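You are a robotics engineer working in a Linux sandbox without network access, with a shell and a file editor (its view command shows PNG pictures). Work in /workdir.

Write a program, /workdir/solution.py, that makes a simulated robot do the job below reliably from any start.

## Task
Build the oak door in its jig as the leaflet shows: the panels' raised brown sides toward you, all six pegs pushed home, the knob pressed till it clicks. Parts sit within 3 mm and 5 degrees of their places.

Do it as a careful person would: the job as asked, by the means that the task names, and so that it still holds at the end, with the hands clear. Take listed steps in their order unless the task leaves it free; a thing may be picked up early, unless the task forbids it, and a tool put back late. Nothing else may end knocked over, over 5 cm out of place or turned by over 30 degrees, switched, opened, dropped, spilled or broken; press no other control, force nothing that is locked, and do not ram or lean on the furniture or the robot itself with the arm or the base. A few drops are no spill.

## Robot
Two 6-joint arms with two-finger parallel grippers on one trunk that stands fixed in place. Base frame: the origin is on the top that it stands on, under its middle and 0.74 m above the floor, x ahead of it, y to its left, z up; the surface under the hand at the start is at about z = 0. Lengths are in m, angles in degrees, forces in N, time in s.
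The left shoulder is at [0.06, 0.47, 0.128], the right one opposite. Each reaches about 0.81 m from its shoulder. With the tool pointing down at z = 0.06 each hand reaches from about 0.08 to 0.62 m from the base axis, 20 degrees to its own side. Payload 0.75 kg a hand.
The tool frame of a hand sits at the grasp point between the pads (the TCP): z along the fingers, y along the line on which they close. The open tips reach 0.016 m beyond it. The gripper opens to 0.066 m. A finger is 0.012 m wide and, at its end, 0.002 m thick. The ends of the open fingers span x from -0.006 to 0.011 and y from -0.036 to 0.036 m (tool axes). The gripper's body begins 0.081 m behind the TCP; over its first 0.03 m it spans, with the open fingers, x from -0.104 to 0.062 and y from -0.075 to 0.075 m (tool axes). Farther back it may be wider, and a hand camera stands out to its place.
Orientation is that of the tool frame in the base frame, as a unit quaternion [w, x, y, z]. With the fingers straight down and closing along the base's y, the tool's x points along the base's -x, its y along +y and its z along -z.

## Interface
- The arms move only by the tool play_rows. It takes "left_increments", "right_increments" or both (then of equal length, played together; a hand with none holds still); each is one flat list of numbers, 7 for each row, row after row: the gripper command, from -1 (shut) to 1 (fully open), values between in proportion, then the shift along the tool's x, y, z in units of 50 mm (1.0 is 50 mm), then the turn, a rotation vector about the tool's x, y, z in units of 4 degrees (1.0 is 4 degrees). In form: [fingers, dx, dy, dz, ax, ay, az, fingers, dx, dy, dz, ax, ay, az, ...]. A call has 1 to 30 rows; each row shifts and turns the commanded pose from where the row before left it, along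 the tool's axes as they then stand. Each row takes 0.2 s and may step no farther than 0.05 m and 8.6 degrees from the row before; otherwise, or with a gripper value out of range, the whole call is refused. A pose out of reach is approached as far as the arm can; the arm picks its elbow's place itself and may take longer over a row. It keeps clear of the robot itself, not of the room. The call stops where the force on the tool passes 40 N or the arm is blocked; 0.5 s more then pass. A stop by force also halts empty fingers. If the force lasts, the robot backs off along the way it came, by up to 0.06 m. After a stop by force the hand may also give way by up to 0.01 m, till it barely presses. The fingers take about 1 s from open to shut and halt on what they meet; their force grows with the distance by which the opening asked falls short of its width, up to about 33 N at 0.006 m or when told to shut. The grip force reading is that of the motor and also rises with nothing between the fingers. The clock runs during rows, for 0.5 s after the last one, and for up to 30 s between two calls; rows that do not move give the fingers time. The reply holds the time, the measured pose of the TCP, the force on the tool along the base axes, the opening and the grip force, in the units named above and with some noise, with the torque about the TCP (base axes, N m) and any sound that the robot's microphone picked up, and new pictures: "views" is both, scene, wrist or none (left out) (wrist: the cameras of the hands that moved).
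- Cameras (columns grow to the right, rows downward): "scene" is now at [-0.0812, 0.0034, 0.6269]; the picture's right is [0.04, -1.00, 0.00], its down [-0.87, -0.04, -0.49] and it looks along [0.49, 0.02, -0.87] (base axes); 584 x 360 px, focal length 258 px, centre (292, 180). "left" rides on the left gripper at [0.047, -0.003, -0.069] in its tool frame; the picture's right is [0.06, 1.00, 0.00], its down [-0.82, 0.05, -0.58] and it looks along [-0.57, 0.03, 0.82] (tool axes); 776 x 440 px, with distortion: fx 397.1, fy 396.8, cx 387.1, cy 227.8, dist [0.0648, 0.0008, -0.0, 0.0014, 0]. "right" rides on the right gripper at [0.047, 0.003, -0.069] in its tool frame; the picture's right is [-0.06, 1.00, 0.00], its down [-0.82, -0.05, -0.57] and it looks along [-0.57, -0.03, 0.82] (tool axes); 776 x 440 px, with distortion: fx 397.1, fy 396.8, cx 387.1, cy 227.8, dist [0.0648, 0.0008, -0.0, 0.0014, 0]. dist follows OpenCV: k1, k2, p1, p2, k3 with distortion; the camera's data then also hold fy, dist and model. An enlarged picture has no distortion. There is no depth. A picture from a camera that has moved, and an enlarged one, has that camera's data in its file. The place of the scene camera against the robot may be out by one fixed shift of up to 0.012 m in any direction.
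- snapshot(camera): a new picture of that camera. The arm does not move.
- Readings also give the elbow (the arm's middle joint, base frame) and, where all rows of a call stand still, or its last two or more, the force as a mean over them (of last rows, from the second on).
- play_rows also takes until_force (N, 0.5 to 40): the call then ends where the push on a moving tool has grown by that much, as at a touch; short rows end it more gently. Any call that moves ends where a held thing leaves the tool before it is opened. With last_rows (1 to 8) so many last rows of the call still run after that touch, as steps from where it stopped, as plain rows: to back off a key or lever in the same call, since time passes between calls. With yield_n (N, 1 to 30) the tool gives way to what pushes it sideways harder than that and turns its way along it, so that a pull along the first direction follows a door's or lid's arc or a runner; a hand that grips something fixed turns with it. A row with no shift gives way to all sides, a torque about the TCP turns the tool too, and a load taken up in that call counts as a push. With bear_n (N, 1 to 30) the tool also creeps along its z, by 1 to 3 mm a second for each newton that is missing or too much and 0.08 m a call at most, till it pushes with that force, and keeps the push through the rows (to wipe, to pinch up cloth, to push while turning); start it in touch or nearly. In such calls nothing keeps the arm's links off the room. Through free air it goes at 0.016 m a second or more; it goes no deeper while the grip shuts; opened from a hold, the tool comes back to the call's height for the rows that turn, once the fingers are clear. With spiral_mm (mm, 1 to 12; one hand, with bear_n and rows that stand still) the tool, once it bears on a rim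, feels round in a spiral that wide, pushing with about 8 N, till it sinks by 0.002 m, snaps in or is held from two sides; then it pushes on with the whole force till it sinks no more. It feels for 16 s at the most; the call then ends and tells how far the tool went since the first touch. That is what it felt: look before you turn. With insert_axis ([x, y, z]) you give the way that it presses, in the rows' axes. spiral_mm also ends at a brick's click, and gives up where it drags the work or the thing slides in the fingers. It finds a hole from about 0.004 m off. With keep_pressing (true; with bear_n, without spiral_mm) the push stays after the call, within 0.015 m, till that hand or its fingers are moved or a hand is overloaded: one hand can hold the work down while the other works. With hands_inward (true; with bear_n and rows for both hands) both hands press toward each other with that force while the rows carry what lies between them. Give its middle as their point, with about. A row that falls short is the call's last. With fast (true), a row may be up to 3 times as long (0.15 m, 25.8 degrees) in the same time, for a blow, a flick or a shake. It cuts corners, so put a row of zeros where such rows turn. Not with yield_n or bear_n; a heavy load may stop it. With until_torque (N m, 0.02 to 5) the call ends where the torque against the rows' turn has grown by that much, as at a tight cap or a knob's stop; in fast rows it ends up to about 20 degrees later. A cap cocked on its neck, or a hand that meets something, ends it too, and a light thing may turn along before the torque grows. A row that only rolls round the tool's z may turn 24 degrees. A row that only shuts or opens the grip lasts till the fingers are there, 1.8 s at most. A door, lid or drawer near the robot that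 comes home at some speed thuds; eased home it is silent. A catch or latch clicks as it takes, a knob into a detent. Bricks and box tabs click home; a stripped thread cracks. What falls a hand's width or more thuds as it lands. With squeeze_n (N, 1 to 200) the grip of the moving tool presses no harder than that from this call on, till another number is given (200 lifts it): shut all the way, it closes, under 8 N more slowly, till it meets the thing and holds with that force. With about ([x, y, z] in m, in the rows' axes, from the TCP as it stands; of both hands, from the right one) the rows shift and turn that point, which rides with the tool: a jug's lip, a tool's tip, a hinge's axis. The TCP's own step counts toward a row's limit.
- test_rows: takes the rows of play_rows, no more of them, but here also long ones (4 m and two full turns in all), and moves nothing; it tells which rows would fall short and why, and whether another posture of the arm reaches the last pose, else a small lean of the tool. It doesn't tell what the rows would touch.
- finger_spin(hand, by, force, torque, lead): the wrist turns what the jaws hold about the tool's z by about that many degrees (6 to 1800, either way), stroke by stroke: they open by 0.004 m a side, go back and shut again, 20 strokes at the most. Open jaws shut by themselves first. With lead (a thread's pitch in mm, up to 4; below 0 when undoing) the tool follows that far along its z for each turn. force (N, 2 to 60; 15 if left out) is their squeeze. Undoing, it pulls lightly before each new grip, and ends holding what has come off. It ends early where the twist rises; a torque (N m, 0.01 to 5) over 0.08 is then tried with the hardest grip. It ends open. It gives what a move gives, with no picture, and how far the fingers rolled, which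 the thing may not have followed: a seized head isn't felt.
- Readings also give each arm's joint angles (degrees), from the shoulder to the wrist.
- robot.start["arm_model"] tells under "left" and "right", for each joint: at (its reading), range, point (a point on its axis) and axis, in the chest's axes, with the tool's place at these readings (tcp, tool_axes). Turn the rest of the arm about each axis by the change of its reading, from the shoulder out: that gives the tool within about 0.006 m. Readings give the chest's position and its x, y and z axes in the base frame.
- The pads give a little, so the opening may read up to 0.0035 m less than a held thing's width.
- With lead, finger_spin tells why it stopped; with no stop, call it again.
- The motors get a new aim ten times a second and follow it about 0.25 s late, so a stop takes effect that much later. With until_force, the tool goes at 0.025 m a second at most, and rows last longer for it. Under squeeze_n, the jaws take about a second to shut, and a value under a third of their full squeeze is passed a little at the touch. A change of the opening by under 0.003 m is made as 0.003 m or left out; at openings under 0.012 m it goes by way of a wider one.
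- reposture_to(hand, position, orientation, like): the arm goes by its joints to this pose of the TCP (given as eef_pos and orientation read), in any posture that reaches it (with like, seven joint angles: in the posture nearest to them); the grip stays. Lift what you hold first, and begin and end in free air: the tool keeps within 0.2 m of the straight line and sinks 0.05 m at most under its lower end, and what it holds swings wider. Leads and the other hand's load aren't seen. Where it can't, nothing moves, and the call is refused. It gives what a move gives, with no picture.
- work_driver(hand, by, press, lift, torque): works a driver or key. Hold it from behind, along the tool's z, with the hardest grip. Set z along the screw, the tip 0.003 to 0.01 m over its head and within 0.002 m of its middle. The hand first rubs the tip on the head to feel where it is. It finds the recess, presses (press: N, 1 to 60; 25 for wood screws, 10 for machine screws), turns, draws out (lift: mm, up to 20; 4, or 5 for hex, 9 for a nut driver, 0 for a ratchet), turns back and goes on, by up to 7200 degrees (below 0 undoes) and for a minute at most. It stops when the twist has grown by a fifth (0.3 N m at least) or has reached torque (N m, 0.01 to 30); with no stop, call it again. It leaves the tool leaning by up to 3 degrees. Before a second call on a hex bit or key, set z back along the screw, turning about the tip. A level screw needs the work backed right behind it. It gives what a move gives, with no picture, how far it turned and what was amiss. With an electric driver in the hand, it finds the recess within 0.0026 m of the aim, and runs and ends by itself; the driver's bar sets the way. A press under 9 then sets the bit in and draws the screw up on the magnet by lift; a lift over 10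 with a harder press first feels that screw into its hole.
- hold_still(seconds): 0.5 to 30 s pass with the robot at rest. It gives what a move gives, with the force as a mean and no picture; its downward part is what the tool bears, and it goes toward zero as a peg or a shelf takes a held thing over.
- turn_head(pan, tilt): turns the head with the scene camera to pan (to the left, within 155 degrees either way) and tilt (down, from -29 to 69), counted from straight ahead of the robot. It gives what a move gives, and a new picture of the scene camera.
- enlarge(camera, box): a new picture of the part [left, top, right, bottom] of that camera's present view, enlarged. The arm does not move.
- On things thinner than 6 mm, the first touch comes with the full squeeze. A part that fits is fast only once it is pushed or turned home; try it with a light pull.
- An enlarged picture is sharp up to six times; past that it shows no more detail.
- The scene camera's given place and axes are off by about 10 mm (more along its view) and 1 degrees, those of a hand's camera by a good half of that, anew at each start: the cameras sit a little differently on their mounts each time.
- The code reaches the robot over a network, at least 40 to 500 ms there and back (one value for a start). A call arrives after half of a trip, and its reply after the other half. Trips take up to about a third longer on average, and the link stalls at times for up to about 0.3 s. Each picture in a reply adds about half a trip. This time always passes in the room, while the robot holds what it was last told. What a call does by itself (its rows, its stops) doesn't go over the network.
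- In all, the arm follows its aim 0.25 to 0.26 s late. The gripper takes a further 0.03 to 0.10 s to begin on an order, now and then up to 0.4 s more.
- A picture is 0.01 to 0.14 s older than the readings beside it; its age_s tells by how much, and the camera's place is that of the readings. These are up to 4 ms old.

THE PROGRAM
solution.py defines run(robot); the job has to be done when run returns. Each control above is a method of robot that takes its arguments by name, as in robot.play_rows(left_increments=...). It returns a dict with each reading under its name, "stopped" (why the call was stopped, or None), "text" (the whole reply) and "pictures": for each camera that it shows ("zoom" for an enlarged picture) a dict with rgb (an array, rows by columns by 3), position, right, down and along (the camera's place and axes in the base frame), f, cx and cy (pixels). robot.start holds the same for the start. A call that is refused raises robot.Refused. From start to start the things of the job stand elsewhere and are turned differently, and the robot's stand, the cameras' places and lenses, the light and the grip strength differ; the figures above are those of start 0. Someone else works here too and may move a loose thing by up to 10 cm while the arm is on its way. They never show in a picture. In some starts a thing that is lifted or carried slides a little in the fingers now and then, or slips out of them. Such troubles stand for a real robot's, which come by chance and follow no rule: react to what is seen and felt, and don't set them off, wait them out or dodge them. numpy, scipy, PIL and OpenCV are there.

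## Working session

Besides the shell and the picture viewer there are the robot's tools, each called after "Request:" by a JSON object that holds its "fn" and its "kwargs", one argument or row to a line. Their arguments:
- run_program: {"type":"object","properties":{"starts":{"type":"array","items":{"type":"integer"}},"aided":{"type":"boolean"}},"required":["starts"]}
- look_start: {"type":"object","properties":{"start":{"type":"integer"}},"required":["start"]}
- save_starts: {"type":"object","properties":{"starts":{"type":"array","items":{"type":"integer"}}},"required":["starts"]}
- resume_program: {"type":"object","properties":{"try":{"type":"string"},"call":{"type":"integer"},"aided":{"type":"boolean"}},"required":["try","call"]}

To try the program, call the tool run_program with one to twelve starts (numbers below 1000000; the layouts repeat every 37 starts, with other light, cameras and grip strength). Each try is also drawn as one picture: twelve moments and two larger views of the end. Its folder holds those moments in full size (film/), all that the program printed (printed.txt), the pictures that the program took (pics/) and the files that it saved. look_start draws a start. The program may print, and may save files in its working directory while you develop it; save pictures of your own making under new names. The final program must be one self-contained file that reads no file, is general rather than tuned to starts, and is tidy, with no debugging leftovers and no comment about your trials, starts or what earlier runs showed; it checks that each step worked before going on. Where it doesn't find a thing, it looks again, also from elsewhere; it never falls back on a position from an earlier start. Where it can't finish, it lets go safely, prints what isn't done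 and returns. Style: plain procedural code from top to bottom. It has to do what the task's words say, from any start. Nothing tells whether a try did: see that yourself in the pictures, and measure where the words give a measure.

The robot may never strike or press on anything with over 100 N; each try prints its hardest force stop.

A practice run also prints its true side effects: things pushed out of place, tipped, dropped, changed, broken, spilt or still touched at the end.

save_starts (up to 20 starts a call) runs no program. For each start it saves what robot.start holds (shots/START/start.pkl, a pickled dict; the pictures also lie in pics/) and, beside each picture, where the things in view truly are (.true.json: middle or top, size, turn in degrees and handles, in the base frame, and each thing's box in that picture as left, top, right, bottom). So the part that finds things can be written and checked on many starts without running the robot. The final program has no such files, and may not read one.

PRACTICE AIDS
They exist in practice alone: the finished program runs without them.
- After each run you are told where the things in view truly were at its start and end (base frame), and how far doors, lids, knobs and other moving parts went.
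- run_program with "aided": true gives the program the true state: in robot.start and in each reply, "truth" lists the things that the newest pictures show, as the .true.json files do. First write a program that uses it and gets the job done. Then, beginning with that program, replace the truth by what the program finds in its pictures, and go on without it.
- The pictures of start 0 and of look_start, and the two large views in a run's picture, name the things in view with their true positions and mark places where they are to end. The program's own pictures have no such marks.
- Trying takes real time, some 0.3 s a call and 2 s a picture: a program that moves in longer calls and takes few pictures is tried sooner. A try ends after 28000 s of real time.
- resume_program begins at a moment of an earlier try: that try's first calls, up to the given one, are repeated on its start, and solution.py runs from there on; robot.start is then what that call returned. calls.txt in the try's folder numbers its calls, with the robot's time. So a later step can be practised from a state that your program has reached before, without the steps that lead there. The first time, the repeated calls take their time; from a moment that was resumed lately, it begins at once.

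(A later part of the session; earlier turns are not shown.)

```bash
cd /workdir && cat src/l_grip.py
```

```text
# ---------------------------------------------------------------- choosing grips
# A grip is a pose of the tool in a part's axes. A seat is where a part is to go, and the straight way into it.

TIP, EYE = np.array([3.4, 0, 16.5]) * MM, np.array([47, 0, -69]) * MM
ROLLS = [pose(rotation=rot(EX * angle * DEG)) for angle in range(0, 360, 15)]


def grips_at(middle, closing, angles, beyond, width, opening, worth=0.0):
    """Grips that close along that axis on the middle (mm), with the tips beyond it; angle 0 points down the part's z."""
    zero = -EZ if closing != 2 else EY
    grips = []
    for angle in angles:
        along = rot(np.eye(3)[closing] * angle * DEG) @ zero
        for sign in (1, -1):
            G = frame((0, 0, 0), sign * np.eye(3)[closing], along)
            G[:3, 3] = np.array(middle) * MM + beyond * MM * along - G[:3, :3] @ TIP
            grips.append(Record(pose=G, closing=closing, middle=np.array(middle) * MM, width=width * MM, opening=opening * MM,
                                worth=worth))
    return grips


def grips_of(kind):
    round_about, grips = range(0, 360, 15), []
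    if kind == "rail":
        for z in (-45, -30, -15, 0, 15, 30, 45):
            worth = -(z / 36) ** 2
            for angles, beyond in (((75, 90, 105, 255, 270, 285), 6), ((45, 60, 120, 135, 225, 240, 300, 315), 4.6)):
                grips += grips_at((0, 0, z), 1, angles, beyond, 45, 66, worth)
            grips += grips_at((0, 0, z), 1, (15, 30, 150, 165, 195, 210, 330, 345), 8, 45, 66, worth - 0.3)
            grips += grips_at((0, 0, z), 1, (45, 60, 75, 90, 105, 120, 135, 225, 240, 255, 270, 285, 300, 315), 1.5, 45, 55, worth - 1)
            grips += grips_at((0, 0, z), 0, round_about, 8, 19, 40, worth)
            for side in (-1, 1):
                grips += grips_at((0, 11 * side, z), 0, np.arange(-45, 46, 15) - 90 * side, 3, 19, 29, worth - 0.7)
        for z in (-77, 77):
            grips += grips_at((0, 0, z), 1, [side * angle for side in (-1, 1) for angle in range(45, 136, 15)], 3.5, 27, 40, -2.8)
            grips += grips_at((0, 0, z), 0, round_about, 6, 7, 20, -2.8)
    if kind == "stile":
        for y in (-60, -45, -30, -15, 0, 15, 30, 45, 60):
            grips += grips_at((0, y, 5), 0, range(-50, 51, 10), 7, 19, 40, -(y / 35) ** 2)
            grips += grips_at((0, y, 11), 0, range(-45, 46, 15), 3, 19, 29, -0.7 - (y / 35) ** 2)
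            grips += grips_at((0, y, -5), 0, range(135, 226, 15), 7, 19, 40, -(y / 35) ** 2)
            grips += grips_at((0, y, 0), 2, (45, 60, 90, 120, 135, 225, 240, 270, 300, 315), 5, 45, 66, -1 - (y / 35) ** 2)
    if kind == "panel":
        for y in (-27, -14, 0, 14, 27):
            grips += grips_at((-1.9, y, 35), 0, range(-80, 81, 8), 6, 14.2, 36, -abs(y) / 60)
    if kind == "peg":
        grips += grips_at((-10, 0, 0), 1, range(7, -91, -8), 3.5, 15, 30)
        grips += grips_at((-6.5, 0, 0), 1, (15, 23, 31), 3.5, 15, 26, -0.3)
    if kind == "knob":
        grips += grips_at((-17.8, 0, 0), 1, range(15, -91, -8), 4.5, 26.2, 42)
    return grips


GRIPS = {kind: grips_of(kind) for kind in ("rail", "stile", "panel", "peg", "knob")}
PEG_END_GRIPS = grips_at((-16, 0, 0), 1, (-8, -4, 0, 4, 8), 3.5, 15, 26, -0.5)
POKES = grips_at((0, 0, 0), 1, range(-34, -83, -12), 0, 0, 0)


def likenesses(part):
    """The turns of a part, in its own axes, that its grips don't cover and that leave it looking the same."""
    return ROLLS if is_round(part) else [np.eye(4)]


def seat_of(name, poses, axis, stages, worth=0.0, mates=(), play=0.0):
    """stages: how far (mm) before home the part is clear of all, first meets its mates, and is safely caught by them.

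    play: how far the mates give way along the axis before they bear."""
    clear, depth, caught = np.array(stages) * MM
    return Record(name=name, poses=poses, axis=axis, clear=clear, depth=depth, caught=caught, worth=worth, mates=list(mates), play=play)


def ease(arm, q):
    """0 where the arm moves freely at this posture, and less toward its joints' ends, its full stretch and a straight wrist."""
    return -(max(0, 1 - joint_room(q) / (20 * DEG)) ** 2 + max(0, (STRETCHED - q[2]) / (25 * DEG) + 0.8) ** 2
             + max(0, 1 - (q[4] - JOINT_LOW[4]) / (25 * DEG)) ** 2)


def stations(arm, poses):
    """The joint sets at these tool poses, if straight ways lead from each to the next."""
    sets = []
    for T in poses:
        q = posture(arm.build, T, 3 * DEG)
        if q is None or (sets and np.abs(q - sets[-1]).max() > 70 * DEG):
            return None
        sets.append(q)
    return sets


def backed(T, by):
    return T @ pose((0, 0, -by))


def stand_off(part):
    return 0.06 if part.kind == "panel" else 0.045


def way_out(cell, part):
    """The shift that takes the part clear of what it lies on or in."""
    T = place(part)
    boxes = boxes_of([t for t in scene_of(cell) if t is not part])
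    if is_round(part):
        shank = np.arange(0, part.shape.high[0], MM)
        buried = shank[box_gaps(boxes, apply(T, np.outer(shank, EX)), 0.02) < -1.5 * MM]
        if len(buried):
            return -T[:3, 0] * (part.shape.high[0] - buried[0] + 0.0065)
    points, best = apply(T, part.skin), None
    for side in [np.zeros(3)] + [rot_z(a * DEG) @ EX * lean for lean in (0.35, 0.9) for a in range(0, 360, 45)]:
        heights = np.r_[2, 5, 9, 14, 20, 27, 35, 45, 56, np.arange(70, 70 if side.any() else 190, 15)] * MM
        gaps = np.array([box_gaps(boxes, points + unit(EZ + side) * h, 0.02) for h in heights])
        clear = np.flatnonzero((gaps.min(1) > 0.008) & (heights > 0.025))
        k = clear[0] if len(clear) else 8
        sunk = (np.minimum(box_gaps(boxes, points, 0.02), 0) - gaps[:k + 1]).max()
        merit = -max(sunk, 0.3 * MM) / MM - 0.3 * norm(side) + min(gaps[k].min(), 0.008) / 0.008 - heights[k] / 0.2
        if best is None or merit > best[0]:
            best = merit, unit(EZ + side) * heights[k]
    return best[1]


def hand_spaces(cell, arm, part, at, spare):
    """For each opening that the part's grips use: the space with the part at that pose."""
    other = other_arm(cell, arm)
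    things = [t for t in scene_of(cell) + (other.parts if travel(other.q, PARK[other.hand]) < 0.05 else []) if t is not part]
    things.append(thing(part.name, part.shape, at))
    things += [t for t in cell.ghosts if norm(place(t)[:3, 3] - at[:3, 3]) > 0.01]
    return {g.opening: space_of(arm, things, min(g.opening, g.width + spare))
            for g in {g.opening: g for g in part.grips}.values()}


def approach_merit(arm, space, T, back, shift, graze=0.0):
    """How good it is to come straight to the tool pose from behind, and to move from it by the shift; or None.

    graze: by how much the hand's margins may be cut into, at a heavy cost."""
    sets = stations(arm, [backed(T, back), T, shifted(T, shift)])
    if sets is None:
        return None
    room = clearance(space, sets[1], 0.07)
    if room < 1.2 * MM - graze:
        return None
    around = min(clearance(space, q, 0.07) for q in (sets[0], sets[2], (sets[0] + sets[1]) / 2, (sets[1] + sets[2]) / 2))
    cut = max(1.2 * MM - room, 1.5 * MM - around)
    if cut > graze:
        return None
    from_post = min((norm_rows(apply(U, PALM_BALLS[:, :3])[:, :2]) - PALM_BALLS[:, 3]).min() for U in (T, backed(T, back)))
    return (min(room, 0.005) / 0.008 - (max(0.0, 0.006 - around) / 0.004) ** 2 + min(ease(arm, q) for q in sets)
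            - (cut > 0) * (1.5 + cut / MM) - (max(0.0, 0.06 - from_post) / 0.035) ** 2)


def takings(cell, arm, part, at, shift, grips):
    """For each of the grips (by index) that can take the part from the pose: its merit and the part's pose to use."""
    spaces, found = hand_spaces(cell, arm, part, at, 1.0), {}
    for k in grips:
        g = part.grips[k]
        for S in likenesses(part):
            T = at @ S @ g.pose
            merit = approach_merit(arm, spaces[g.opening], T, stand_off(part), shift, 2.5 * MM) if T[2, 2] < 0.3 else None
            if merit is not None:
                merit += g.worth - 0.8 * abs(T[2, 1])
                if k not in found or merit > found[k].merit:
                    found[k] = Record(merit=merit, likeness=S)
    return found


def puttings(cell, arm, part, seats, grips):
    """For each of the grips (by index) that can put the part into a seat: its merit, that seat and the part's pose."""
    found = {}
    for seat in seats:
        for P in seat.poses:
            spaces = hand_spaces(cell, arm, part, P, 0.01)
            for k in grips:
                g = part.grips[k]
                for S in likenesses(part):
                    T = P @ S @ g.pose
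                    shift = -seat.axis * seat.clear
                    merit = approach_merit(arm, spaces[g.opening], T, stand_off(part) * 0.7, shift) if T[2, 2] < 0.3 else None
                    if merit is not None:
                        merit += seat.worth + g.worth + seat_worth(part, seat, P @ S, T)
                        if k not in found or merit > found[k].merit:
                            found[k] = Record(merit=merit, seat=seat, pose=P @ S)
    return found


def seat_worth(part, seat, P, T):
    """A rail is best held low and with the camera above the fingers, and a peg so that its head doesn't hide its tip."""
    if part.kind == "rail" and seat.name != "table":
        return -(apply(T, TIP)[2] - P[2, 3]) / 0.04 + T[2, 0]
    if seat.name == "hole":
        sight = unit(P[:3, 3] - apply(T, EYE))
        return -(max(0.0, 40 - math.acos(sight @ seat.axis) / DEG) / 18) ** 2
    return 0.0


def best_poke(cell, part):
    """The arm, and its tool's pose, with which the edge of the shut fingertips best bears on a round part that is home."""
    back, axis, found = apply(part.home, part.shape.low * EX), part.seat.axis, []
    for arm in [arm for arm in cell.arms.values() if arm.load is None]:
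        space = space_for(cell, arm, [part], 0.0)
        for S, g in itertools.product(ROLLS[::2], POKES):
            T = S @ g.pose
            T = shifted(T, back - apply(T, TIP + 4 * MM * np.sign(T[:3, 0] @ axis) * EX))
            merit = approach_merit(arm, space, T, 0.01, -0.025 * axis) if T[2, 2] < 0.1 else None
            if merit is not None:
                found.append(Record(merit=merit + T[:3, 2] @ axis, arm=arm, pose=T, point=back))
    return max(found, key=lambda poke: poke.merit, default=None)


def direct_plans(cell, part, seats):
    """For each arm: the grips that take the part from where it is, and those that put it into a seat."""
    part.grips, holder = list(GRIPS[part.kind]), holder_of(cell, part)
    if holder:
        part.grips.append(Record(**{**vars(holder.hold), "pose": inv(part.local), "worth": 0.0}))
        takes = {holder.hand: {len(part.grips) - 1: Record(merit=1.0, likeness=np.eye(4))}, OTHER[holder.hand]: {}}
    else:
        shift = way_out(cell, part)
        takes = {hand: takings(cell, arm, part, place(part), shift, range(len(part.grips))) for hand, arm in cell.arms.items()}
    return takes, {hand: puttings(cell, arm, part, seats, range(len(part.grips))) for hand, arm in cell.arms.items()}


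def holder_of(cell, part):
    return next((arm for arm in cell.arms.values() if arm.load is part), None)


def best_pair(takes, puts):
    """The best of the grips that are in both: its merit and index."""
    return max([(take.merit + puts[k].merit, k) for k, take in takes.items() if k in puts], default=(-np.inf, None))


def best_few(found, count):
    """The best half of that many grips, and as many others spread over the rest."""
    order = sorted(found, key=lambda k: -found[k].merit)
    rest = order[count // 2:]
    return order[:count // 2] + rest[::max(1, 2 * len(rest) // count)]


def table_seats(cell, part, count, faces, room):
    """Random places on the table, with that much room round them, for the part turned to one of the faces."""
    boxes = boxes_of([t for t in scene_of(cell) + cell.ghosts if t is not part])
    seats = []
    for _ in range(count * 30):
        face = cell.random.integers(len(faces))
        R = rot_z(cell.random.uniform(0, 2 * math.pi)) @ faces[face]
        P = pose((cell.random.uniform(0.1, 0.55), cell.random.normal() * 0.17, -(part.skin @ R[2]).min()), R)
        if box_gaps(boxes, apply(P, part.skin) * (1, 1, 0) + 0.02 * EZ, 0.05).min() > room:
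            seats.append(seat_of("table", [P], -EZ, (27, 0, 0), -0.5 * (face > 1)))
            if len(seats) == count:
                break
    return seats


def table_plan(cell, part, takes, puts):
    """The best way to lay the part down where a hand can take it on to its seat; failing that, just to lay it down."""
    faces = [rot(axis * side * 90 * DEG) for axis in (EY, EX) for side in (1, -1)] if part.kind == "rail" else [np.eye(3)]
    best = None
    for seat in table_seats(cell, part, 120, faces, 0.018):
        P = seat.poses[0]
        onward = max(best_pair(takings(cell, arm, part, P, 0.03 * EZ, best_few(puts[hand], 12)), puts[hand])[0]
                     for hand, arm in cell.arms.items())
        onward = max(onward, -9 - 5 * norm(P[:2, 3] - (0.25, 0)))
        for hand, arm in cell.arms.items():
            if best is None or onward + 1.4 > best.merit:
                lays = puttings(cell, arm, part, [seat], best_few(takes[hand], 16))
                merit, k = best_pair(takes[hand], lays)
                if k is not None and (best is None or merit + onward > best.merit):
                    best = Record(merit=merit + onward, arm=arm, grip=part.grips[k], take=takes[hand][k], put=lays[k], meeting=None)
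    return best


def hands_apart(first, second):
    """The least gap between the hands of two grips, open or shut, as either backs off."""
    palm = boxes_of([thing("palm", PALM, pose(EZ))])
    own, balls = [np.vstack([hand_balls(g.width), hand_balls(g.opening)]) for g in (first, second)]
    gaps = []
    for A, B in ((first.pose, second.pose), (backed(first.pose, 0.03), second.pose), (first.pose, backed(second.pose, 0.03))):
        points = apply(inv(A) @ B, balls[:, :3])
        gaps += [(norm_rows(points[:, None] - own[:, :3]) - own[:, 3] - balls[:, 3:]).min(),
                 (box_gaps(palm, points + EZ, 0.1) - balls[:, 3]).min()]
    return min(gaps)


def passing_plan(cell, part, takes, puts):
    """The best way to pass the part in the air from a hand that can take it to one that can seat it."""
    grips, best = part.grips, None
    pairs = sorted(((takes[hand][a].merit + puts[OTHER[hand]][b].merit, hand, a, b) for hand in HANDS
                    for a in best_few(takes[hand], 80) for b in best_few(puts[OTHER[hand]], 24)), reverse=True)
    pairs = itertools.islice((p for p in pairs if hands_apart(grips[p[2]], grips[p[3]]) > 0.006), 25)
    things = [t for t in scene_of(cell) if t is not part]
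    for merit, hand, a, b in pairs:
        giver, taker = cell.arms[hand], cell.arms[OTHER[hand]]
        for _ in range(60):
            P = pose(cell.random.uniform((0.2, -0.15, 0.25), (0.45, 0.15, 0.38)),
                     rot(cell.random.normal(size=3) * cell.random.choice([0.25, 1.0])))
            sets = [stations(arm, [P @ g.pose, backed(P @ g.pose, stand_off(part))]) for arm, g in ((giver, grips[a]), (taker, grips[b]))]
            if None in sets:
                continue
            total = merit + min(ease(giver, q) for pair in sets for q in pair) - 0.3 * norm(rotvec(P))
            if best is not None and total < best.merit:
                continue
            held = apply(inv(grips[a].pose), part.skin)
            limbs = [limb_balls(chain(arm.build, pair[0])[1]) for arm, pair in zip((giver, taker), sets)]
            if (all(clearance(space_of(arm, things, OPEN, held if arm is giver else None), q) > 0.03
                    for arm, pair in zip((giver, taker), sets) for q in pair)
                    and norm_rows(limbs[0][:, None, :3] - limbs[1][:, :3]).min() > 0.14):
                best = Record(merit=total, arm=giver, grip=grips[a], take=takes[hand][a], meeting=P, second=grips[b],
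                              put=puts[taker.hand][b])
    return best
```

```bash
cd /workdir && cat src/h_move.py; cat src/j_survey.py
```

```text
# ---------------------------------------------------------------- moving the arms
# A joint sags under weight and only starts once its command leads by its friction, so commands are given that lead.

SAG = np.array([0, 0.175, 0.08, 0.5, 0.3, 0]) * DEG
GIVE = np.array([0.3, 0.17, 0.14, 0.75, 0.42, 1.5]) * DEG
FRICTION = np.array([0.14, 0.8, 0.32, 0.15, 0.22, 0.19]) * DEG
LANDING = np.array([0.45, 0.55, 0.35]) * MM
PARK = {"left": np.array([10, -28, 105, 0, 95, 0]) * DEG, "right": np.array([-10, -28, 105, 0, 95, 0]) * DEG}


class Setback(Exception):
    """A step did not go as planned."""


def new_arm(hand, start):
    wrist = node(np.eye(4))
    tool = node(pose((0, 0, HAND_LENGTH)), wrist)
    q = read_joints(start, hand)
    given = inv(forward(IDEAL[hand], q)) @ camera_pose(start["pictures"][hand])
    fingers = {side: [thing(hand + " finger", s, np.eye(4), tool) for s in FINGERS[side]] for side in (-1, 1)}
    limbs = [thing(hand + " limb", LIMB, np.eye(4)) for _ in range(2)]
    return Record(hand=hand, build=build_of(hand), wrist=wrist, tool=tool, given_mount=given, camera=node(given, tool),
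                  fingers=fingers, limbs=limbs, parts=fingers[-1] + fingers[1] + limbs + [thing(hand + " palm", PALM, np.eye(4), tool)],
                  q=q, aim=read_pose(start, hand), lead={1: FRICTION.copy(), -1: -FRICTION}, grip=1.0, opening=OPEN,
                  force=np.zeros(3), load=None, hold=None, barred=[], sightings=[], mount_sightings=[], known=False,
                  errors=np.zeros(18), doubt=None,
                  pedestal=thing("pedestal", PEDESTAL, pose(SHOULDER[hand] * (1, 1, 0), rot_y(-90 * DEG))))


def new_cell(robot):
    arms = {hand: new_arm(hand, robot.start) for hand in HANDS}
    cell = Record(robot=robot, arms=arms, fixtures=[], parts=[], rails=[], ghosts=[], leaflet=None, clicks=0, cleared=False,
                  random=np.random.default_rng(5), frame=[thing("post", POST, np.eye(4))] + [arm.pedestal for arm in arms.values()])
    take_readings(cell, robot.start)
    return cell


def pose_arm(arm):
    """Set the arm's nodes to its readings."""
    T, points, axes = chain(arm.build, arm.q)
    arm.wrist.local = T @ inv(arm.tool.local)
    for side, parts in arm.fingers.items():
        for part in parts:
            part.local = pose((0, side * arm.opening / 2, 0))
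    for limb, a, b in zip(arm.limbs, points[1:3], points[2:4]):
        limb.local = frame(a, axes[1], b - a)


def take_readings(cell, reply):
    cell.clicks += any(line.startswith("heard") and ("click" in line or "snap" in line) for line in reply["text"].splitlines())
    for hand, arm in cell.arms.items():
        arm.q, arm.opening = read_joints(reply, hand), reply[hand + "_opening"]
        arm.force = np.array(reply[hand + "_ft_force"])
        pose_arm(arm)


def scene_of(cell):
    return cell.fixtures + cell.parts + cell.frame + ([cell.leaflet] if cell.leaflet else [])


def robot_of(cell):
    return [part for arm in cell.arms.values() for part in arm.parts]


def other_arm(cell, arm):
    return cell.arms[OTHER[arm.hand]]


def sag(arm, q):
    return -SAG * weight_torques(arm.build, q, arm.load.mass if arm.load else 0.0)


def resting_command(arm, q):
    return q + sag(arm, q) + (arm.lead[1] + arm.lead[-1]) / 2


def command_afresh(cell, arm):
    """Tell the arm to stay where it is. Its commanded pose, which the robot alters near its limits, is then known again."""
    q = resting_command(arm, arm.q)
    T = forward(IDEAL[arm.hand], q)
    x, y, z, w = Rotation.from_matrix(T[:3, :3]).as_quat().tolist()
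    try:
        take_readings(cell, cell.robot.reposture_to(hand=arm.hand, position=T[:3, 3].tolist(), orientation=[w, x, y, z],
                                                    like=np.insert(q * MIRROR[arm.hand] / DEG, 2, 0).tolist()))
        arm.aim = T
    except cell.robot.Refused:
        log("refused afresh")
        print("The %s arm takes no fresh command here." % arm.hand)


def play(cell, arm, commands):
    """Play joint commands as rows. Raises a Setback where the robot stops them."""
    aims = [arm.aim]
    for q in commands:
        T, before = forward(IDEAL[arm.hand], q), aims[-1]
        step = gap(before, T)
        count = 1 + int(max(norm(step[:3]) / 0.048, norm(step[3:]) / (8.4 * DEG)))
        aims += [nudged(before, step * (k + 1) / count) for k in range(count)]
    for first in range(0, len(aims) - 1, 30):
        batch = aims[first:first + 31]
        rows = []
        for a, b in zip(batch, batch[1:]):
            step = inv(a) @ b
            rows += [arm.grip] + (step[:3, 3] / 0.05).tolist() + (rotvec(step) / (4 * DEG)).tolist()
        reply = cell.robot.play_rows(**{arm.hand + "_increments": rows}, views="none")
        arm.aim = batch[-1]
        take_readings(cell, reply)
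        if reply["stopped"]:
            arm.aim = forward(IDEAL[arm.hand], arm.q)
            command_afresh(cell, arm)
            raise Setback("the %s arm was stopped: %s" % (arm.hand, reply["stopped"]))


def paced(way, pace):
    """The way cut into rows of at most pace, eased in and out."""
    lengths = [max(travel(a, b), 0.3 * (norm((b - a)[3:]) + 0.7 * norm((b - a)[:3]))) for a, b in zip(way, way[1:])]
    marks = np.r_[0, np.cumsum(lengths)]
    count = int(marks[-1] / pace + 2)
    speeds = np.minimum(1, np.minimum(np.arange(count) + 1, count - np.arange(count)) / 2.5)
    at = np.cumsum(speeds) / speeds.sum() * marks[-1]
    return np.column_stack([np.interp(at, marks, joint) for joint in np.array(way).T])


def follow(cell, arm, way, pace=0.04, free=True, boost=0.0):
    """Go along the joint sets from where the arm is, with boost more on the commands. Gives how far the joints fell short."""
    begin = arm.q
    rows = paced([begin] + list(way), pace)
    reached, heading, commands = begin.copy(), np.zeros(6), []
    for q in rows:
        moves = np.abs(q - reached) > 0.025 * DEG
        heading = np.where(moves, np.sign(q - reached), heading)
        reached = np.where(moves, q, reached)
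        lead = np.where(heading > 0, arm.lead[1], np.where(heading < 0, arm.lead[-1], (arm.lead[1] + arm.lead[-1]) / 2))
        commands.append(q + sag(arm, q) + lead + np.clip(boost, -0.7 * DEG, 0.7 * DEG))
    play(cell, arm, commands + [commands[-1], resting_command(arm, rows[-1])])
    short = rows[-1] - arm.q
    if not free:
        return short
    if travel(0, short) > 0.012:
        log("far off", rows[-1] / DEG, short / DEG)
        command_afresh(cell, arm)
    if travel(0, short) > 0.03:
        log("held back", rows[-1] / DEG, short / DEG)
        arm.barred.append(rows[-1])
        raise Setback("the %s arm was held back" % arm.hand)
    if arm.q[2] > STRETCHED:
        learn_leads(arm, heading, short, np.abs(arm.q - begin) < 0.02 * DEG)
    return short


def learn_leads(arm, heading, short, stuck):
    """Mend the joints' leads by the outcome of a move through free air."""
    lesson = np.clip(np.where(stuck, short + 0.25 * FRICTION * heading, 0.6 * short), -0.6 * DEG, 0.6 * DEG)
    for side in (-1, 1):
        arm.lead[side] += lesson * np.where(heading == side, 1, np.where(heading == 0, 0, 0.3))
    middle = np.clip((arm.lead[1] + arm.lead[-1]) / 2, -1.2 * DEG, 1.2 * DEG)
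    half = np.clip((arm.lead[1] - arm.lead[-1]) / 2, 0.3 * FRICTION, 2.2 * FRICTION)
    arm.lead = {1: middle + half, -1: middle - half}


def relax(cell, arm):
    """Stop pushing on whatever the hand touches."""
    play(cell, arm, [resting_command(arm, arm.q)])


def line_to(arm, goal, begin=None):
    """The joint sets along the straight way of the tool to the goal, or None."""
    begin = place(arm.tool) if begin is None else begin
    step = gap(begin, goal)
    count = 1 + int(max(norm(step[:3]) / 0.008, norm(step[3:]) / (3 * DEG)))
    way = [posture(arm.build, nudged(begin, step * k / count), -2 * DEG) for k in range(count + 1)]
    if any(q is None for q in way) or np.abs(np.diff(way, axis=0)).max() > 14 * DEG:
        return None
    return way[1:]


def slide(cell, arm, goal, pace=0.012, free=True, via=None, boost=0.0):
    legs = [line_to(arm, goal)] if via is None else [line_to(arm, via), line_to(arm, goal, via)]
    if None in legs:
        raise Setback("the %s arm can't move straight there" % arm.hand)
    return follow(cell, arm, sum(legs, []), pace, free, boost)


def miss_of(arm, goal, point):
    """The shift at the point (given at the goal), and the turn, that the tool lacks to be at the goal."""
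    T = place(arm.tool)
    return np.r_[point - apply(T @ inv(goal), point), gap(T, goal)[3:]]


def step_toward(arm, goal, point, weights):
    """The joint set for a small step to the goal. Large joints that would add more error than they mend stay at rest."""
    miss = miss_of(arm, goal, point)
    rates, best = weights @ joint_rates(arm.build, arm.q, point - miss[:3]), None
    for resting in ((), (0,), (1,), (1, 2), (0, 1), (0, 1, 2)):
        used = rates * [j not in resting for j in range(6)]
        step = np.linalg.solve(used.T @ used + 1e-5 * np.eye(6), used.T @ weights @ miss)
        cost = norm(used @ step - weights @ miss) ** 2 + sum(LANDING[j] ** 2 for j in range(3) if j not in resting)
        if best is None or cost < best[0]:
            best = cost, step
    return arm.q + best[1]


def miss_weights(lever, axis=None):
    """Weighs a turn as the shift that it makes at that distance, and a shift along the axis lightly."""
    weights = np.diag([1.0, 1.0, 1.0, lever, lever, lever])
    if axis is not None:
        weights[:3, :3] -= 0.7 * np.outer(axis, axis)
    return weights


def home_in(cell, arm, goal, point, weights, near, tries):
    """Bring the tool to the goal in small steps, till the point (given at the goal) is that near its place."""
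    for _ in range(tries):
        if norm(weights @ miss_of(arm, goal, point)) < near:
            return
        follow(cell, arm, [step_toward(arm, goal, point, weights)], 0.012)


def feed(cell, arm, goal, point, axis, most):
    """Step the tool along the axis to the goal, at which the point is given. Held up, it pushes with up to most, or till a click."""
    force, clicks = 0, cell.clicks
    for _ in range(40):
        left = miss_of(arm, goal, point)[:3] @ axis
        if left < 1 * MM or force > most or cell.clicks > clicks:
            break
        back = -axis * max(0, left - (1 if force else 4) * MM)
        q = step_toward(arm, shifted(goal, back), point + back, miss_weights(0.04, axis))
        if force:
            play(cell, arm, [resting_command(arm, q) + GIVE * (force * axis @ joint_rates(arm.build, q, point + back)[:3])] * 2)
        else:
            follow(cell, arm, [q], 0.006, False)
        log(" feed", force, mm(miss_of(arm, goal, point)), "F", arm.force)
        if left - miss_of(arm, goal, point)[:3] @ axis < min(left / 2, (2 if force else 1.2) * MM):
            force += 3 if force < 12 else 4
    relax(cell, arm)


def feel_round(cell, arm, goal, point, axis):
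    """Push lightly toward the goal and lead the point round in a widening spiral, mostly by the wrist, till it sinks."""
    left = miss_of(arm, goal, point)[:3] @ axis
    q = step_toward(arm, shifted(goal, -axis * left), point - axis * left, miss_weights(0.04, axis))
    rates, use = joint_rates(arm.build, q, point - axis * left)[:3], np.array([0.12, 0, 0.08, 1, 1, 0])
    across = miss_weights(0, axis)[:3, :3] @ rates * use
    turns = use[:, None] * across.T @ np.linalg.inv(across @ across.T + 0.015 ** 2 * np.eye(3))
    middle = resting_command(arm, q) + GIVE * (3 * axis @ rates)
    for first in range(0, 42, 14):
        steps = np.array([turns @ rot(axis * k * 51 * DEG) @ unit(np.cross(axis, EZ)) * (1 + k / 15) * MM for k in range(first, first + 15)])
        play(cell, arm, middle + steps[1:] + FRICTION * np.sign(np.diff(steps, axis=0)) * (np.ptp(steps, axis=0) > 0.12 * DEG))
        log(" feel", first, mm(miss_of(arm, goal, point)))
        if left - miss_of(arm, goal, point)[:3] @ axis > 3.5 * MM:
            return


def set_fingers(cell, arm, opening):
    arm.grip = float(np.clip(2 * opening / OPEN - 1, -1, 1))
    for _ in range(3):
        before = arm.opening
        take_readings(cell, cell.robot.play_rows(**{arm.hand + "_increments": [arm.grip, 0, 0, 0, 0, 0, 0] * 2}, views="none"))
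        if abs(arm.opening - before) < 0.3 * MM or abs(arm.opening - opening) < 1 * MM:
            return


def space_for(cell, arm, without=(), opening=None):
    things = [t for t in scene_of(cell) + other_arm(cell, arm).parts if t is not arm.load and all(t is not u for u in without)]
    load = apply(inv(place(arm.tool)) @ place(arm.load), arm.load.skin) if arm.load else None
    return space_of(arm, things, arm.opening if opening is None else opening, load)


def travel_to(cell, arm, goal):
    """Go to the joint set by a way that keeps clear of all that is known."""
    space = space_for(cell, arm)
    for margin in (0.03, 0.018) if arm.known else (0.06, 0.04):
        way = clear_way(space, arm.q, goal, margin)
        if way:
            command_afresh(cell, arm)
            follow(cell, arm, way[1:], 0.03 if arm.load else 0.042)
            command_afresh(cell, arm)
            return
    log("no way", arm.q / DEG, goal / DEG, clearance(space, arm.q) / MM, clearance(space, goal) / MM)
    raise Setback("the %s arm found no clear way" % arm.hand)


def park(cell, arm):
    if travel(arm.q, PARK[arm.hand]) > 0.03:
        travel_to(cell, arm, PARK[arm.hand])


# ---------------------------------------------------------------- finding the kit and the leaflet

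def draw_back(cell, arm):
    """From the start, draw the hand up and in before it swings aside."""
    follow(cell, arm, [np.r_[arm.q[0], PARK[arm.hand][1:]], PARK[arm.hand]], free=False)


def values_at(view, picture, points):
    pixels, depth = project(view, points)
    at = np.clip(np.rint(pixels), 0, view.size - 1).astype(int)
    return picture[at[..., 1], at[..., 0]] * in_picture(view, pixels, depth, 0)


def best_spot(view, picture, inside, outside, xs, ys, turns):
    """The pose on the table at which the inside points lie on high values of the picture and the others on low ones."""
    shifts = np.array(corners_of(xs, ys, [0]))
    weights = np.r_[np.full(len(inside), 1 / len(inside)), np.full(len(outside), -1 / len(outside))]
    scores = np.array([values_at(view, picture, np.vstack([inside, outside]) @ rot_z(turn).T + shifts[:, None]) @ weights
                       for turn in turns])
    turn, shift = np.unravel_index(scores.argmax(), scores.shape)
    return pose(shifts[shift], rot_z(turns[turn])), scores.max()


def table_views(cell):
    """Enlarged head pictures that together cover the table."""
    whole = Record(camera=cell.head, f=cell.robot.start["pictures"]["scene"]["f"], centre=np.zeros(2))
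    size = np.array(cell.robot.start["pictures"]["scene"]["rgb"].shape[1::-1])
    rays = rays_through(whole, np.array(corners_of((-0.29, 0, 0.29), (-0.13, 0.19))) * size)
    return [head_view(cell, place(cell.head)[:3, 3] + ray, 2.9) for ray in rays]


def find_kit(cell, overview):
    cell.kit = node(pose((0.3, 0, 0)))
    cell.fixtures = [thing(name, s, pose(at), cell.kit) for name, (s, at) in FIXTURES.items()]
    cell.jig = cell.fixtures[0]
    eye = place(cell.head)[:3, 3]
    rays = unit(apply(cell.kit.local, corners_of(np.arange(-0.13, 0.14, 0.012), np.arange(-0.48, 0.48, 0.012), [0])) - eye)
    reach, _, _, owner = cast(eye, rays, cell.fixtures)
    points = apply(inv(cell.kit.local), eye + rays * reach[:, None])
    logs = np.log(overview.image + 14)
    yellow = np.clip((logs[..., 0] + logs[..., 1]) / 2 - logs[..., 2] + 0.5 * (logs[..., 0] - logs[..., 1]), 0, None)
    yellow = np.clip(yellow - np.median(yellow), 0, 0.3)
    cell.kit.local, _ = best_spot(overview, yellow, points[owner >= 0][::2], points[owner < 0][::2],
                                  np.arange(0.15, 0.5, 0.008), np.arange(-0.3, 0.3, 0.008), np.arange(-9, 10, 3) * DEG)
    views = table_views(cell)
    free = [(cell.kit, slack((8, 8, 0), (0, 0, 1.5)))]
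    fit(views, cell.fixtures, cell.fixtures, free, (30,), 8)
    result = fit(views, cell.fixtures, cell.fixtures, free + [(cell.head, slack((6, 6, 14), 0.7))], (24, 10, 4), 6)
    return result.overall > 0.4, views


def find_leaflet(cell, overview, views):
    """The leaflet stands somewhere behind the kit, and the arms have to keep clear of it."""
    bright = np.clip((overview.image.min(2) - np.median(overview.image.min(2))) / 60, 0, 1)
    up, along = np.meshgrid(np.linspace(0.02, 0.95, 12), np.linspace(-0.2, 0.2, 21))
    inside = np.column_stack([-0.0965 + 0.142 * up.ravel(), along.ravel(), 0.265 * up.ravel()])
    outside = np.vstack([inside[up.ravel() < 0.2] * (1, 1, 0) - (0.03, 0, 0),
                         inside[along.ravel() > 0.16] + (0, 0.04, 0), inside[along.ravel() < -0.16] - (0, 0.04, 0)])
    x, y, found = *cell.kit.local[:2, 3], []
    for near, right in itertools.product(x + np.arange(0.22, 0.42, 0.04), y + np.arange(-0.35, 0.3, 0.2)):
        T, score = best_spot(overview, bright, inside, outside, near + np.arange(5) * 0.008, right + np.arange(25) * 0.008,
                             np.arange(-12, 13, 3) * DEG)
        cell.leaflet = thing("leaflet", LEAFLET, T)
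        result = fit([overview] + views, [cell.leaflet], scene_of(cell), [(cell.leaflet, slack((8, 8, 0), (0, 0, 3)))], (24, 10, 4))
        found.append((score + 0.5 * (result.overall + result.weakest), cell.leaflet))
        log("leaflet", cell.leaflet.local[:2, 3] / MM, found[-1][0], score, result.overall, result.weakest, result.total)
    cell.leaflet = max(found, key=lambda pair: pair[0])[1]


def new_part(cell, kind, name, its_shape, mass, T):
    part = thing(name, its_shape, T)
    part.kind, part.mass, part.skin, part.steady, part.done = kind, mass, surface_points(its_shape), False, False
    part.grooves, part.lost, part.rest, part.last, part.seat, part.home = (), False, np.array(T), None, None, None
    part.pokes = part.misses = 0
    cell.parts.append(part)
    return part


def is_round(part):
    return part.kind in ("peg", "knob")


def fill_racks(cell):
    """Suppose each racked part in its rack; all are looked for before they are taken."""
    def at(x, y, z):
        return cell.kit.local @ pose((x, y, z))
    cell.lower = new_part(cell, "stile", "plain stile", PLAIN_STILE, 0.18, at(0.1, 0.19, 0.0305))
    cell.upper = new_part(cell, "stile", "knob stile", KNOB_STILE, 0.18, at(0.16, 0.19, 0.0305))
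    cell.panels = [new_part(cell, "panel", "panel %d" % (i + 1), PANEL, 0.12, at(x, -0.33, 0.0795)) for i, x in enumerate((0.01, 0.085))]
    cell.pegs = [new_part(cell, "peg", "peg %d" % (i + 1), PEG, 0.004, at(x, y, 0.0297)) for i, (x, y) in enumerate(PEG_HOMES)]
    cell.knob = new_part(cell, "knob", "knob", KNOB, 0.01, at(0.015, 0.4025, 0.0297))


def look_round(cell, points, before, count, facing=None):
    """Hand pictures of a place from the sides that show most of its points and differ most from those seen before.

    With facing, they are close-ups of a face that is turned that way."""
    middle, views = points.mean(0), []
    ranges, room, lowest = ((0.24, 0.32), 0.05, 0.15) if facing is None else ((0.15, 0.3), 0.025, 0.07)
    for arm in sorted(cell.arms.values(), key=lambda arm: norm(arm.build.base[:3, 3] - middle)):
        if arm.load is not None or len(views) == count:
            continue
        if other_arm(cell, arm).load is None:
            park(cell, other_arm(cell, arm))
        arm.grip, choices = 1.0, []
        for q in look_postures(arm, space_for(cell, arm, opening=OPEN), [middle], ranges, 62 * DEG, 90, room, len(before)):
            T = forward(arm.build, q)
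            eye = (T @ arm.camera.local)[:3, 3]
            shown = np.mean(cast(eye, unit(points - eye), scene_of(cell))[0] > norm_rows(points - eye) - 0.005)
            shown *= 1 if facing is None else 2 * unit(eye - middle) @ facing
            if T[2, 3] > lowest and shown > (0.1 if facing is None else 0.35):
                choices.append((q, unit(eye - middle), shown))
        while choices and len(views) < count:
            seen = np.array([unit(place(v.camera)[:3, 3] - middle) for v in before + views])
            worth = [3 * shown + norm_rows(seen.reshape(-1, 3) - side).min(initial=1.0) * 2 - 0.6 * travel(arm.q, q) for q, side, shown in choices]
            try:
                travel_to(cell, arm, choices.pop(int(np.argmax(worth)))[0])
            except Setback:
                continue
            view = look(cell, arm)
            views.append(frozen(view if facing is None else wrist_view(cell, arm, middle, 2.0)))
    return views
```

```bash
cd /workdir && grep -nE "PLAN|SETBACK|seek rail|fit rail 1" runs/028_start29/log.txt | cut -c1-170 | head -60
```

```text
33:70/146 seek rail 1 [168 -232 12] [159 -233 21] (np.float32(1.05), 0.85, 406, True)
34:70/146 seek rail 2 [256 -248 12] [240 -248 28] (np.float32(0.91), 0.82, 203, True)
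35:70/146 seek rail 3 [104 -120 12] [109 -101 10] (np.float32(1.02), 0.85, 360, True)
37:70/146 PLAN rail 2 right table False 0.98 grip 1 [0 0 0] tool z [-0 0 -1]
46:99/230 PLAN rail 1 right table False -3.0 grip 1 [0 0 77] tool z [0 0 -1]
47:104/253   fit rail 1 0.24 0.09 104 [-2.2 1 -1.9 -1.8 0.9 0.5] sd [2 1.1 0.5 0.8 1.2 2.2]
48:104/253   fit rail 1 0.41 0.17 99 [-4.7 0.5 -7 -5.2 -0.9 -1.6] sd [2.7 0.8 0.5 0.6 1.8 2.7]
49:104/253   fit rail 1 0.43 0.18 100 [-0.1 -0.1 -0.1 0.1 0.1 -0.1] sd [1.7 0.7 0.4 0.6 1.2 1.8]
50:105/255 SETBACK the fingers don't find the rail 1 where it was
55:115/265   fit rail 1 0.66 0.58 200 [0.6 0.8 0.5 -0 0.2 -0.4] sd [1.4 0.3 0.4 0.3 1.4 1.3]
58:115/265 PLAN rail 1 right table False -3.48 grip 1 [0 0 -77] tool z [-0 0 -1]
59:120/290   fit rail 1 0.41 0.27 274 [0.6 0.3 -1.3 3.2 -0.2 1.6] sd [0.5 0.2 0.2 0.1 0.3 1.4]
60:120/290   fit rail 1 0.55 0.26 264 [3.2 0.7 -6.5 5.8 -1.8 3.6] sd [0.4 0.2 0.2 0.1 0.3 1.8]
61:120/290   fit rail 1 0.53 0.28 263 [0.1 -0 -0.1 0.1 0.3 0.1] sd [0.4 0.2 0.2 0.1 0.3 1.5]
62:121/292 SETBACK the fingers don't find the rail 1 where it was
67:131/302   fit rail 1 0.72 0.62 206 [1 -0.9 0.9 0.3 2.3 -0.8] sd [1.4 0.3 0.4 0.3 1 1.2]
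70:131/302 PLAN plain stile left jig False 3.17 grip 0 [0 0 5] tool z [-0.01 -0.5 -0.87]
103:186/408 SETBACK no hand can bring the rail 1 to its place
109:193/408   fit rail 1 0.85 0.72 206 [1 -1 1 0.3 2.6 -0.7] sd [1.4 0.2 0.4 0.3 1 1.2]
112:193/408 PLAN rail 2 right mortise False 3.98 grip 1 [0 0 0] tool z [1 -0.03 -0]
138:240/496 PLAN rail 3 right mortise False 3.43 grip 1 [0 0 15] tool z [0.97 -0.03 -0.26]
166:292/580 SETBACK no hand can bring the rail 1 to its place
174:300/580   fit rail 1 0.69 0.6 206 [1 -0.9 0.9 0.3 2.2 -0.8] sd [1.4 0.3 0.4 0.3 1 1.2]
175:300/580 SETBACK no hand can bring the rail 1 to its place
183:308/580   fit rail 1 0.64 0.57 206 [0.7 -0.7 0.7 0.2 0.9 -0.7] sd [1.4 0.3 0.5 0.3 1 1.3]
184:308/580 SETBACK no hand can bring the rail 1 to its place
192:316/580   fit rail 1 0.71 0.66 206 [1 -0.9 0.9 0.3 2.1 -0.7] sd [1.4 0.3 0.4 0.3 1 1.2]
193:316/580 SETBACK no hand can bring the rail 1 to its place
201:324/580   fit rail 1 0.66 0.58 206 [0.8 -0.7 0.7 0.1 1 -0.8] sd [1.4 0.3 0.4 0.3 1 1.3]
202:324/580 SETBACK no hand can bring the rail 1 to its place
210:332/580   fit rail 1 0.82 0.71 206 [1.1 -0.9 0.9 0.4 2.4 -0.7] sd [1.4 0.2 0.4 0.3 1 1.2]
211:332/580 SETBACK no hand can bring the rail 1 to its place
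219:340/580   fit rail 1 0.82 0.71 206 [1.1 -0.9 1 0.3 2.5 -0.7] sd [1.4 0.2 0.4 0.3 1 1.2]
220:340/580 SETBACK no hand can bring the rail 1 to its place
```

```bash
cd /workdir && cat dev/exp1.py | head -120; ls dev
```

```text
_seat_part=seat_part
def seat_part(cell,part,seats):
    _seat_part(cell,part,seats);checkpoint(cell,part.name.replace(' ',''))
_survey=survey
def survey(cell):
    if 'STATE' not in globals(): _survey(cell);checkpoint(cell,'start')
_new_cell=new_cell
def new_cell(robot): return restore(robot,STATE) if 'STATE' in globals() else _new_cell(robot)
_recover=recover
def recover(cell):
    checkpoint(cell,'setback');_recover(cell)
_run=run
def run(robot):
    r=Counted(robot)
    try: _run(r);log('END')
    except Exception: log('CRASH',traceback.format_exc()[-900:])
    pickle.dump(MOVES,open('moves.pkl','wb'));pickle.dump(r.snapshot(camera='scene').get('truth'),open('truth.pkl','wb'))
_find_loose=find_loose
def find_loose(cell,part,views,near=None,guesses=()):
    before=DEV.calls;n=len(views);ok=_find_loose(cell,part,views,near,guesses)
    if DEV.calls>before+8 or not ok or 'DUMPALL' in globals():
        dump('find_%s_%d'%(part.name.replace(' ',''),DEV.calls),cell=cell,views=views,n=n,part=part.name,near=near,guesses=guesses)
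    return ok
arm1.py
arm2.py
collect1.py
collect2.py
collect3.py
collect4.py
draw.py
ed.py
exp1.py
exp2.py
exp3.py
exp4.py
exp5.py
feeds.sh
fing.py
fing2.py
geo1.py
geo2.py
geo3.py
geo4.py
jstat.py
leaftest.py
loc2.py
mock0.py
mock1.py
off.py
only_survey.py
overviews.py
pegplan.py
pegtab.py
pegwhy.py
pegwhy2.py
pegwhy3.py
pgeo.py
pushan.py
rel.py
resume.py
seektest.py
selfc.py
sheet.py
shifts.py
simple.py
snaps.py
sumry.py
synth.py
util.py
why.py
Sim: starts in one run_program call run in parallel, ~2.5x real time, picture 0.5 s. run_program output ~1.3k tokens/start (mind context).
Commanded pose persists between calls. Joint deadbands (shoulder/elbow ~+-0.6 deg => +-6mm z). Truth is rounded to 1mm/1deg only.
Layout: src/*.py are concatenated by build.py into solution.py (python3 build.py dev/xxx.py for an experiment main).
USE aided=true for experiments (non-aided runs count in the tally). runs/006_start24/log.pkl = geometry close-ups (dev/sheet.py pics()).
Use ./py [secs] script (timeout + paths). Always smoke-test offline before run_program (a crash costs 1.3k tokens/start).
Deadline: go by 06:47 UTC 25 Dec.
```

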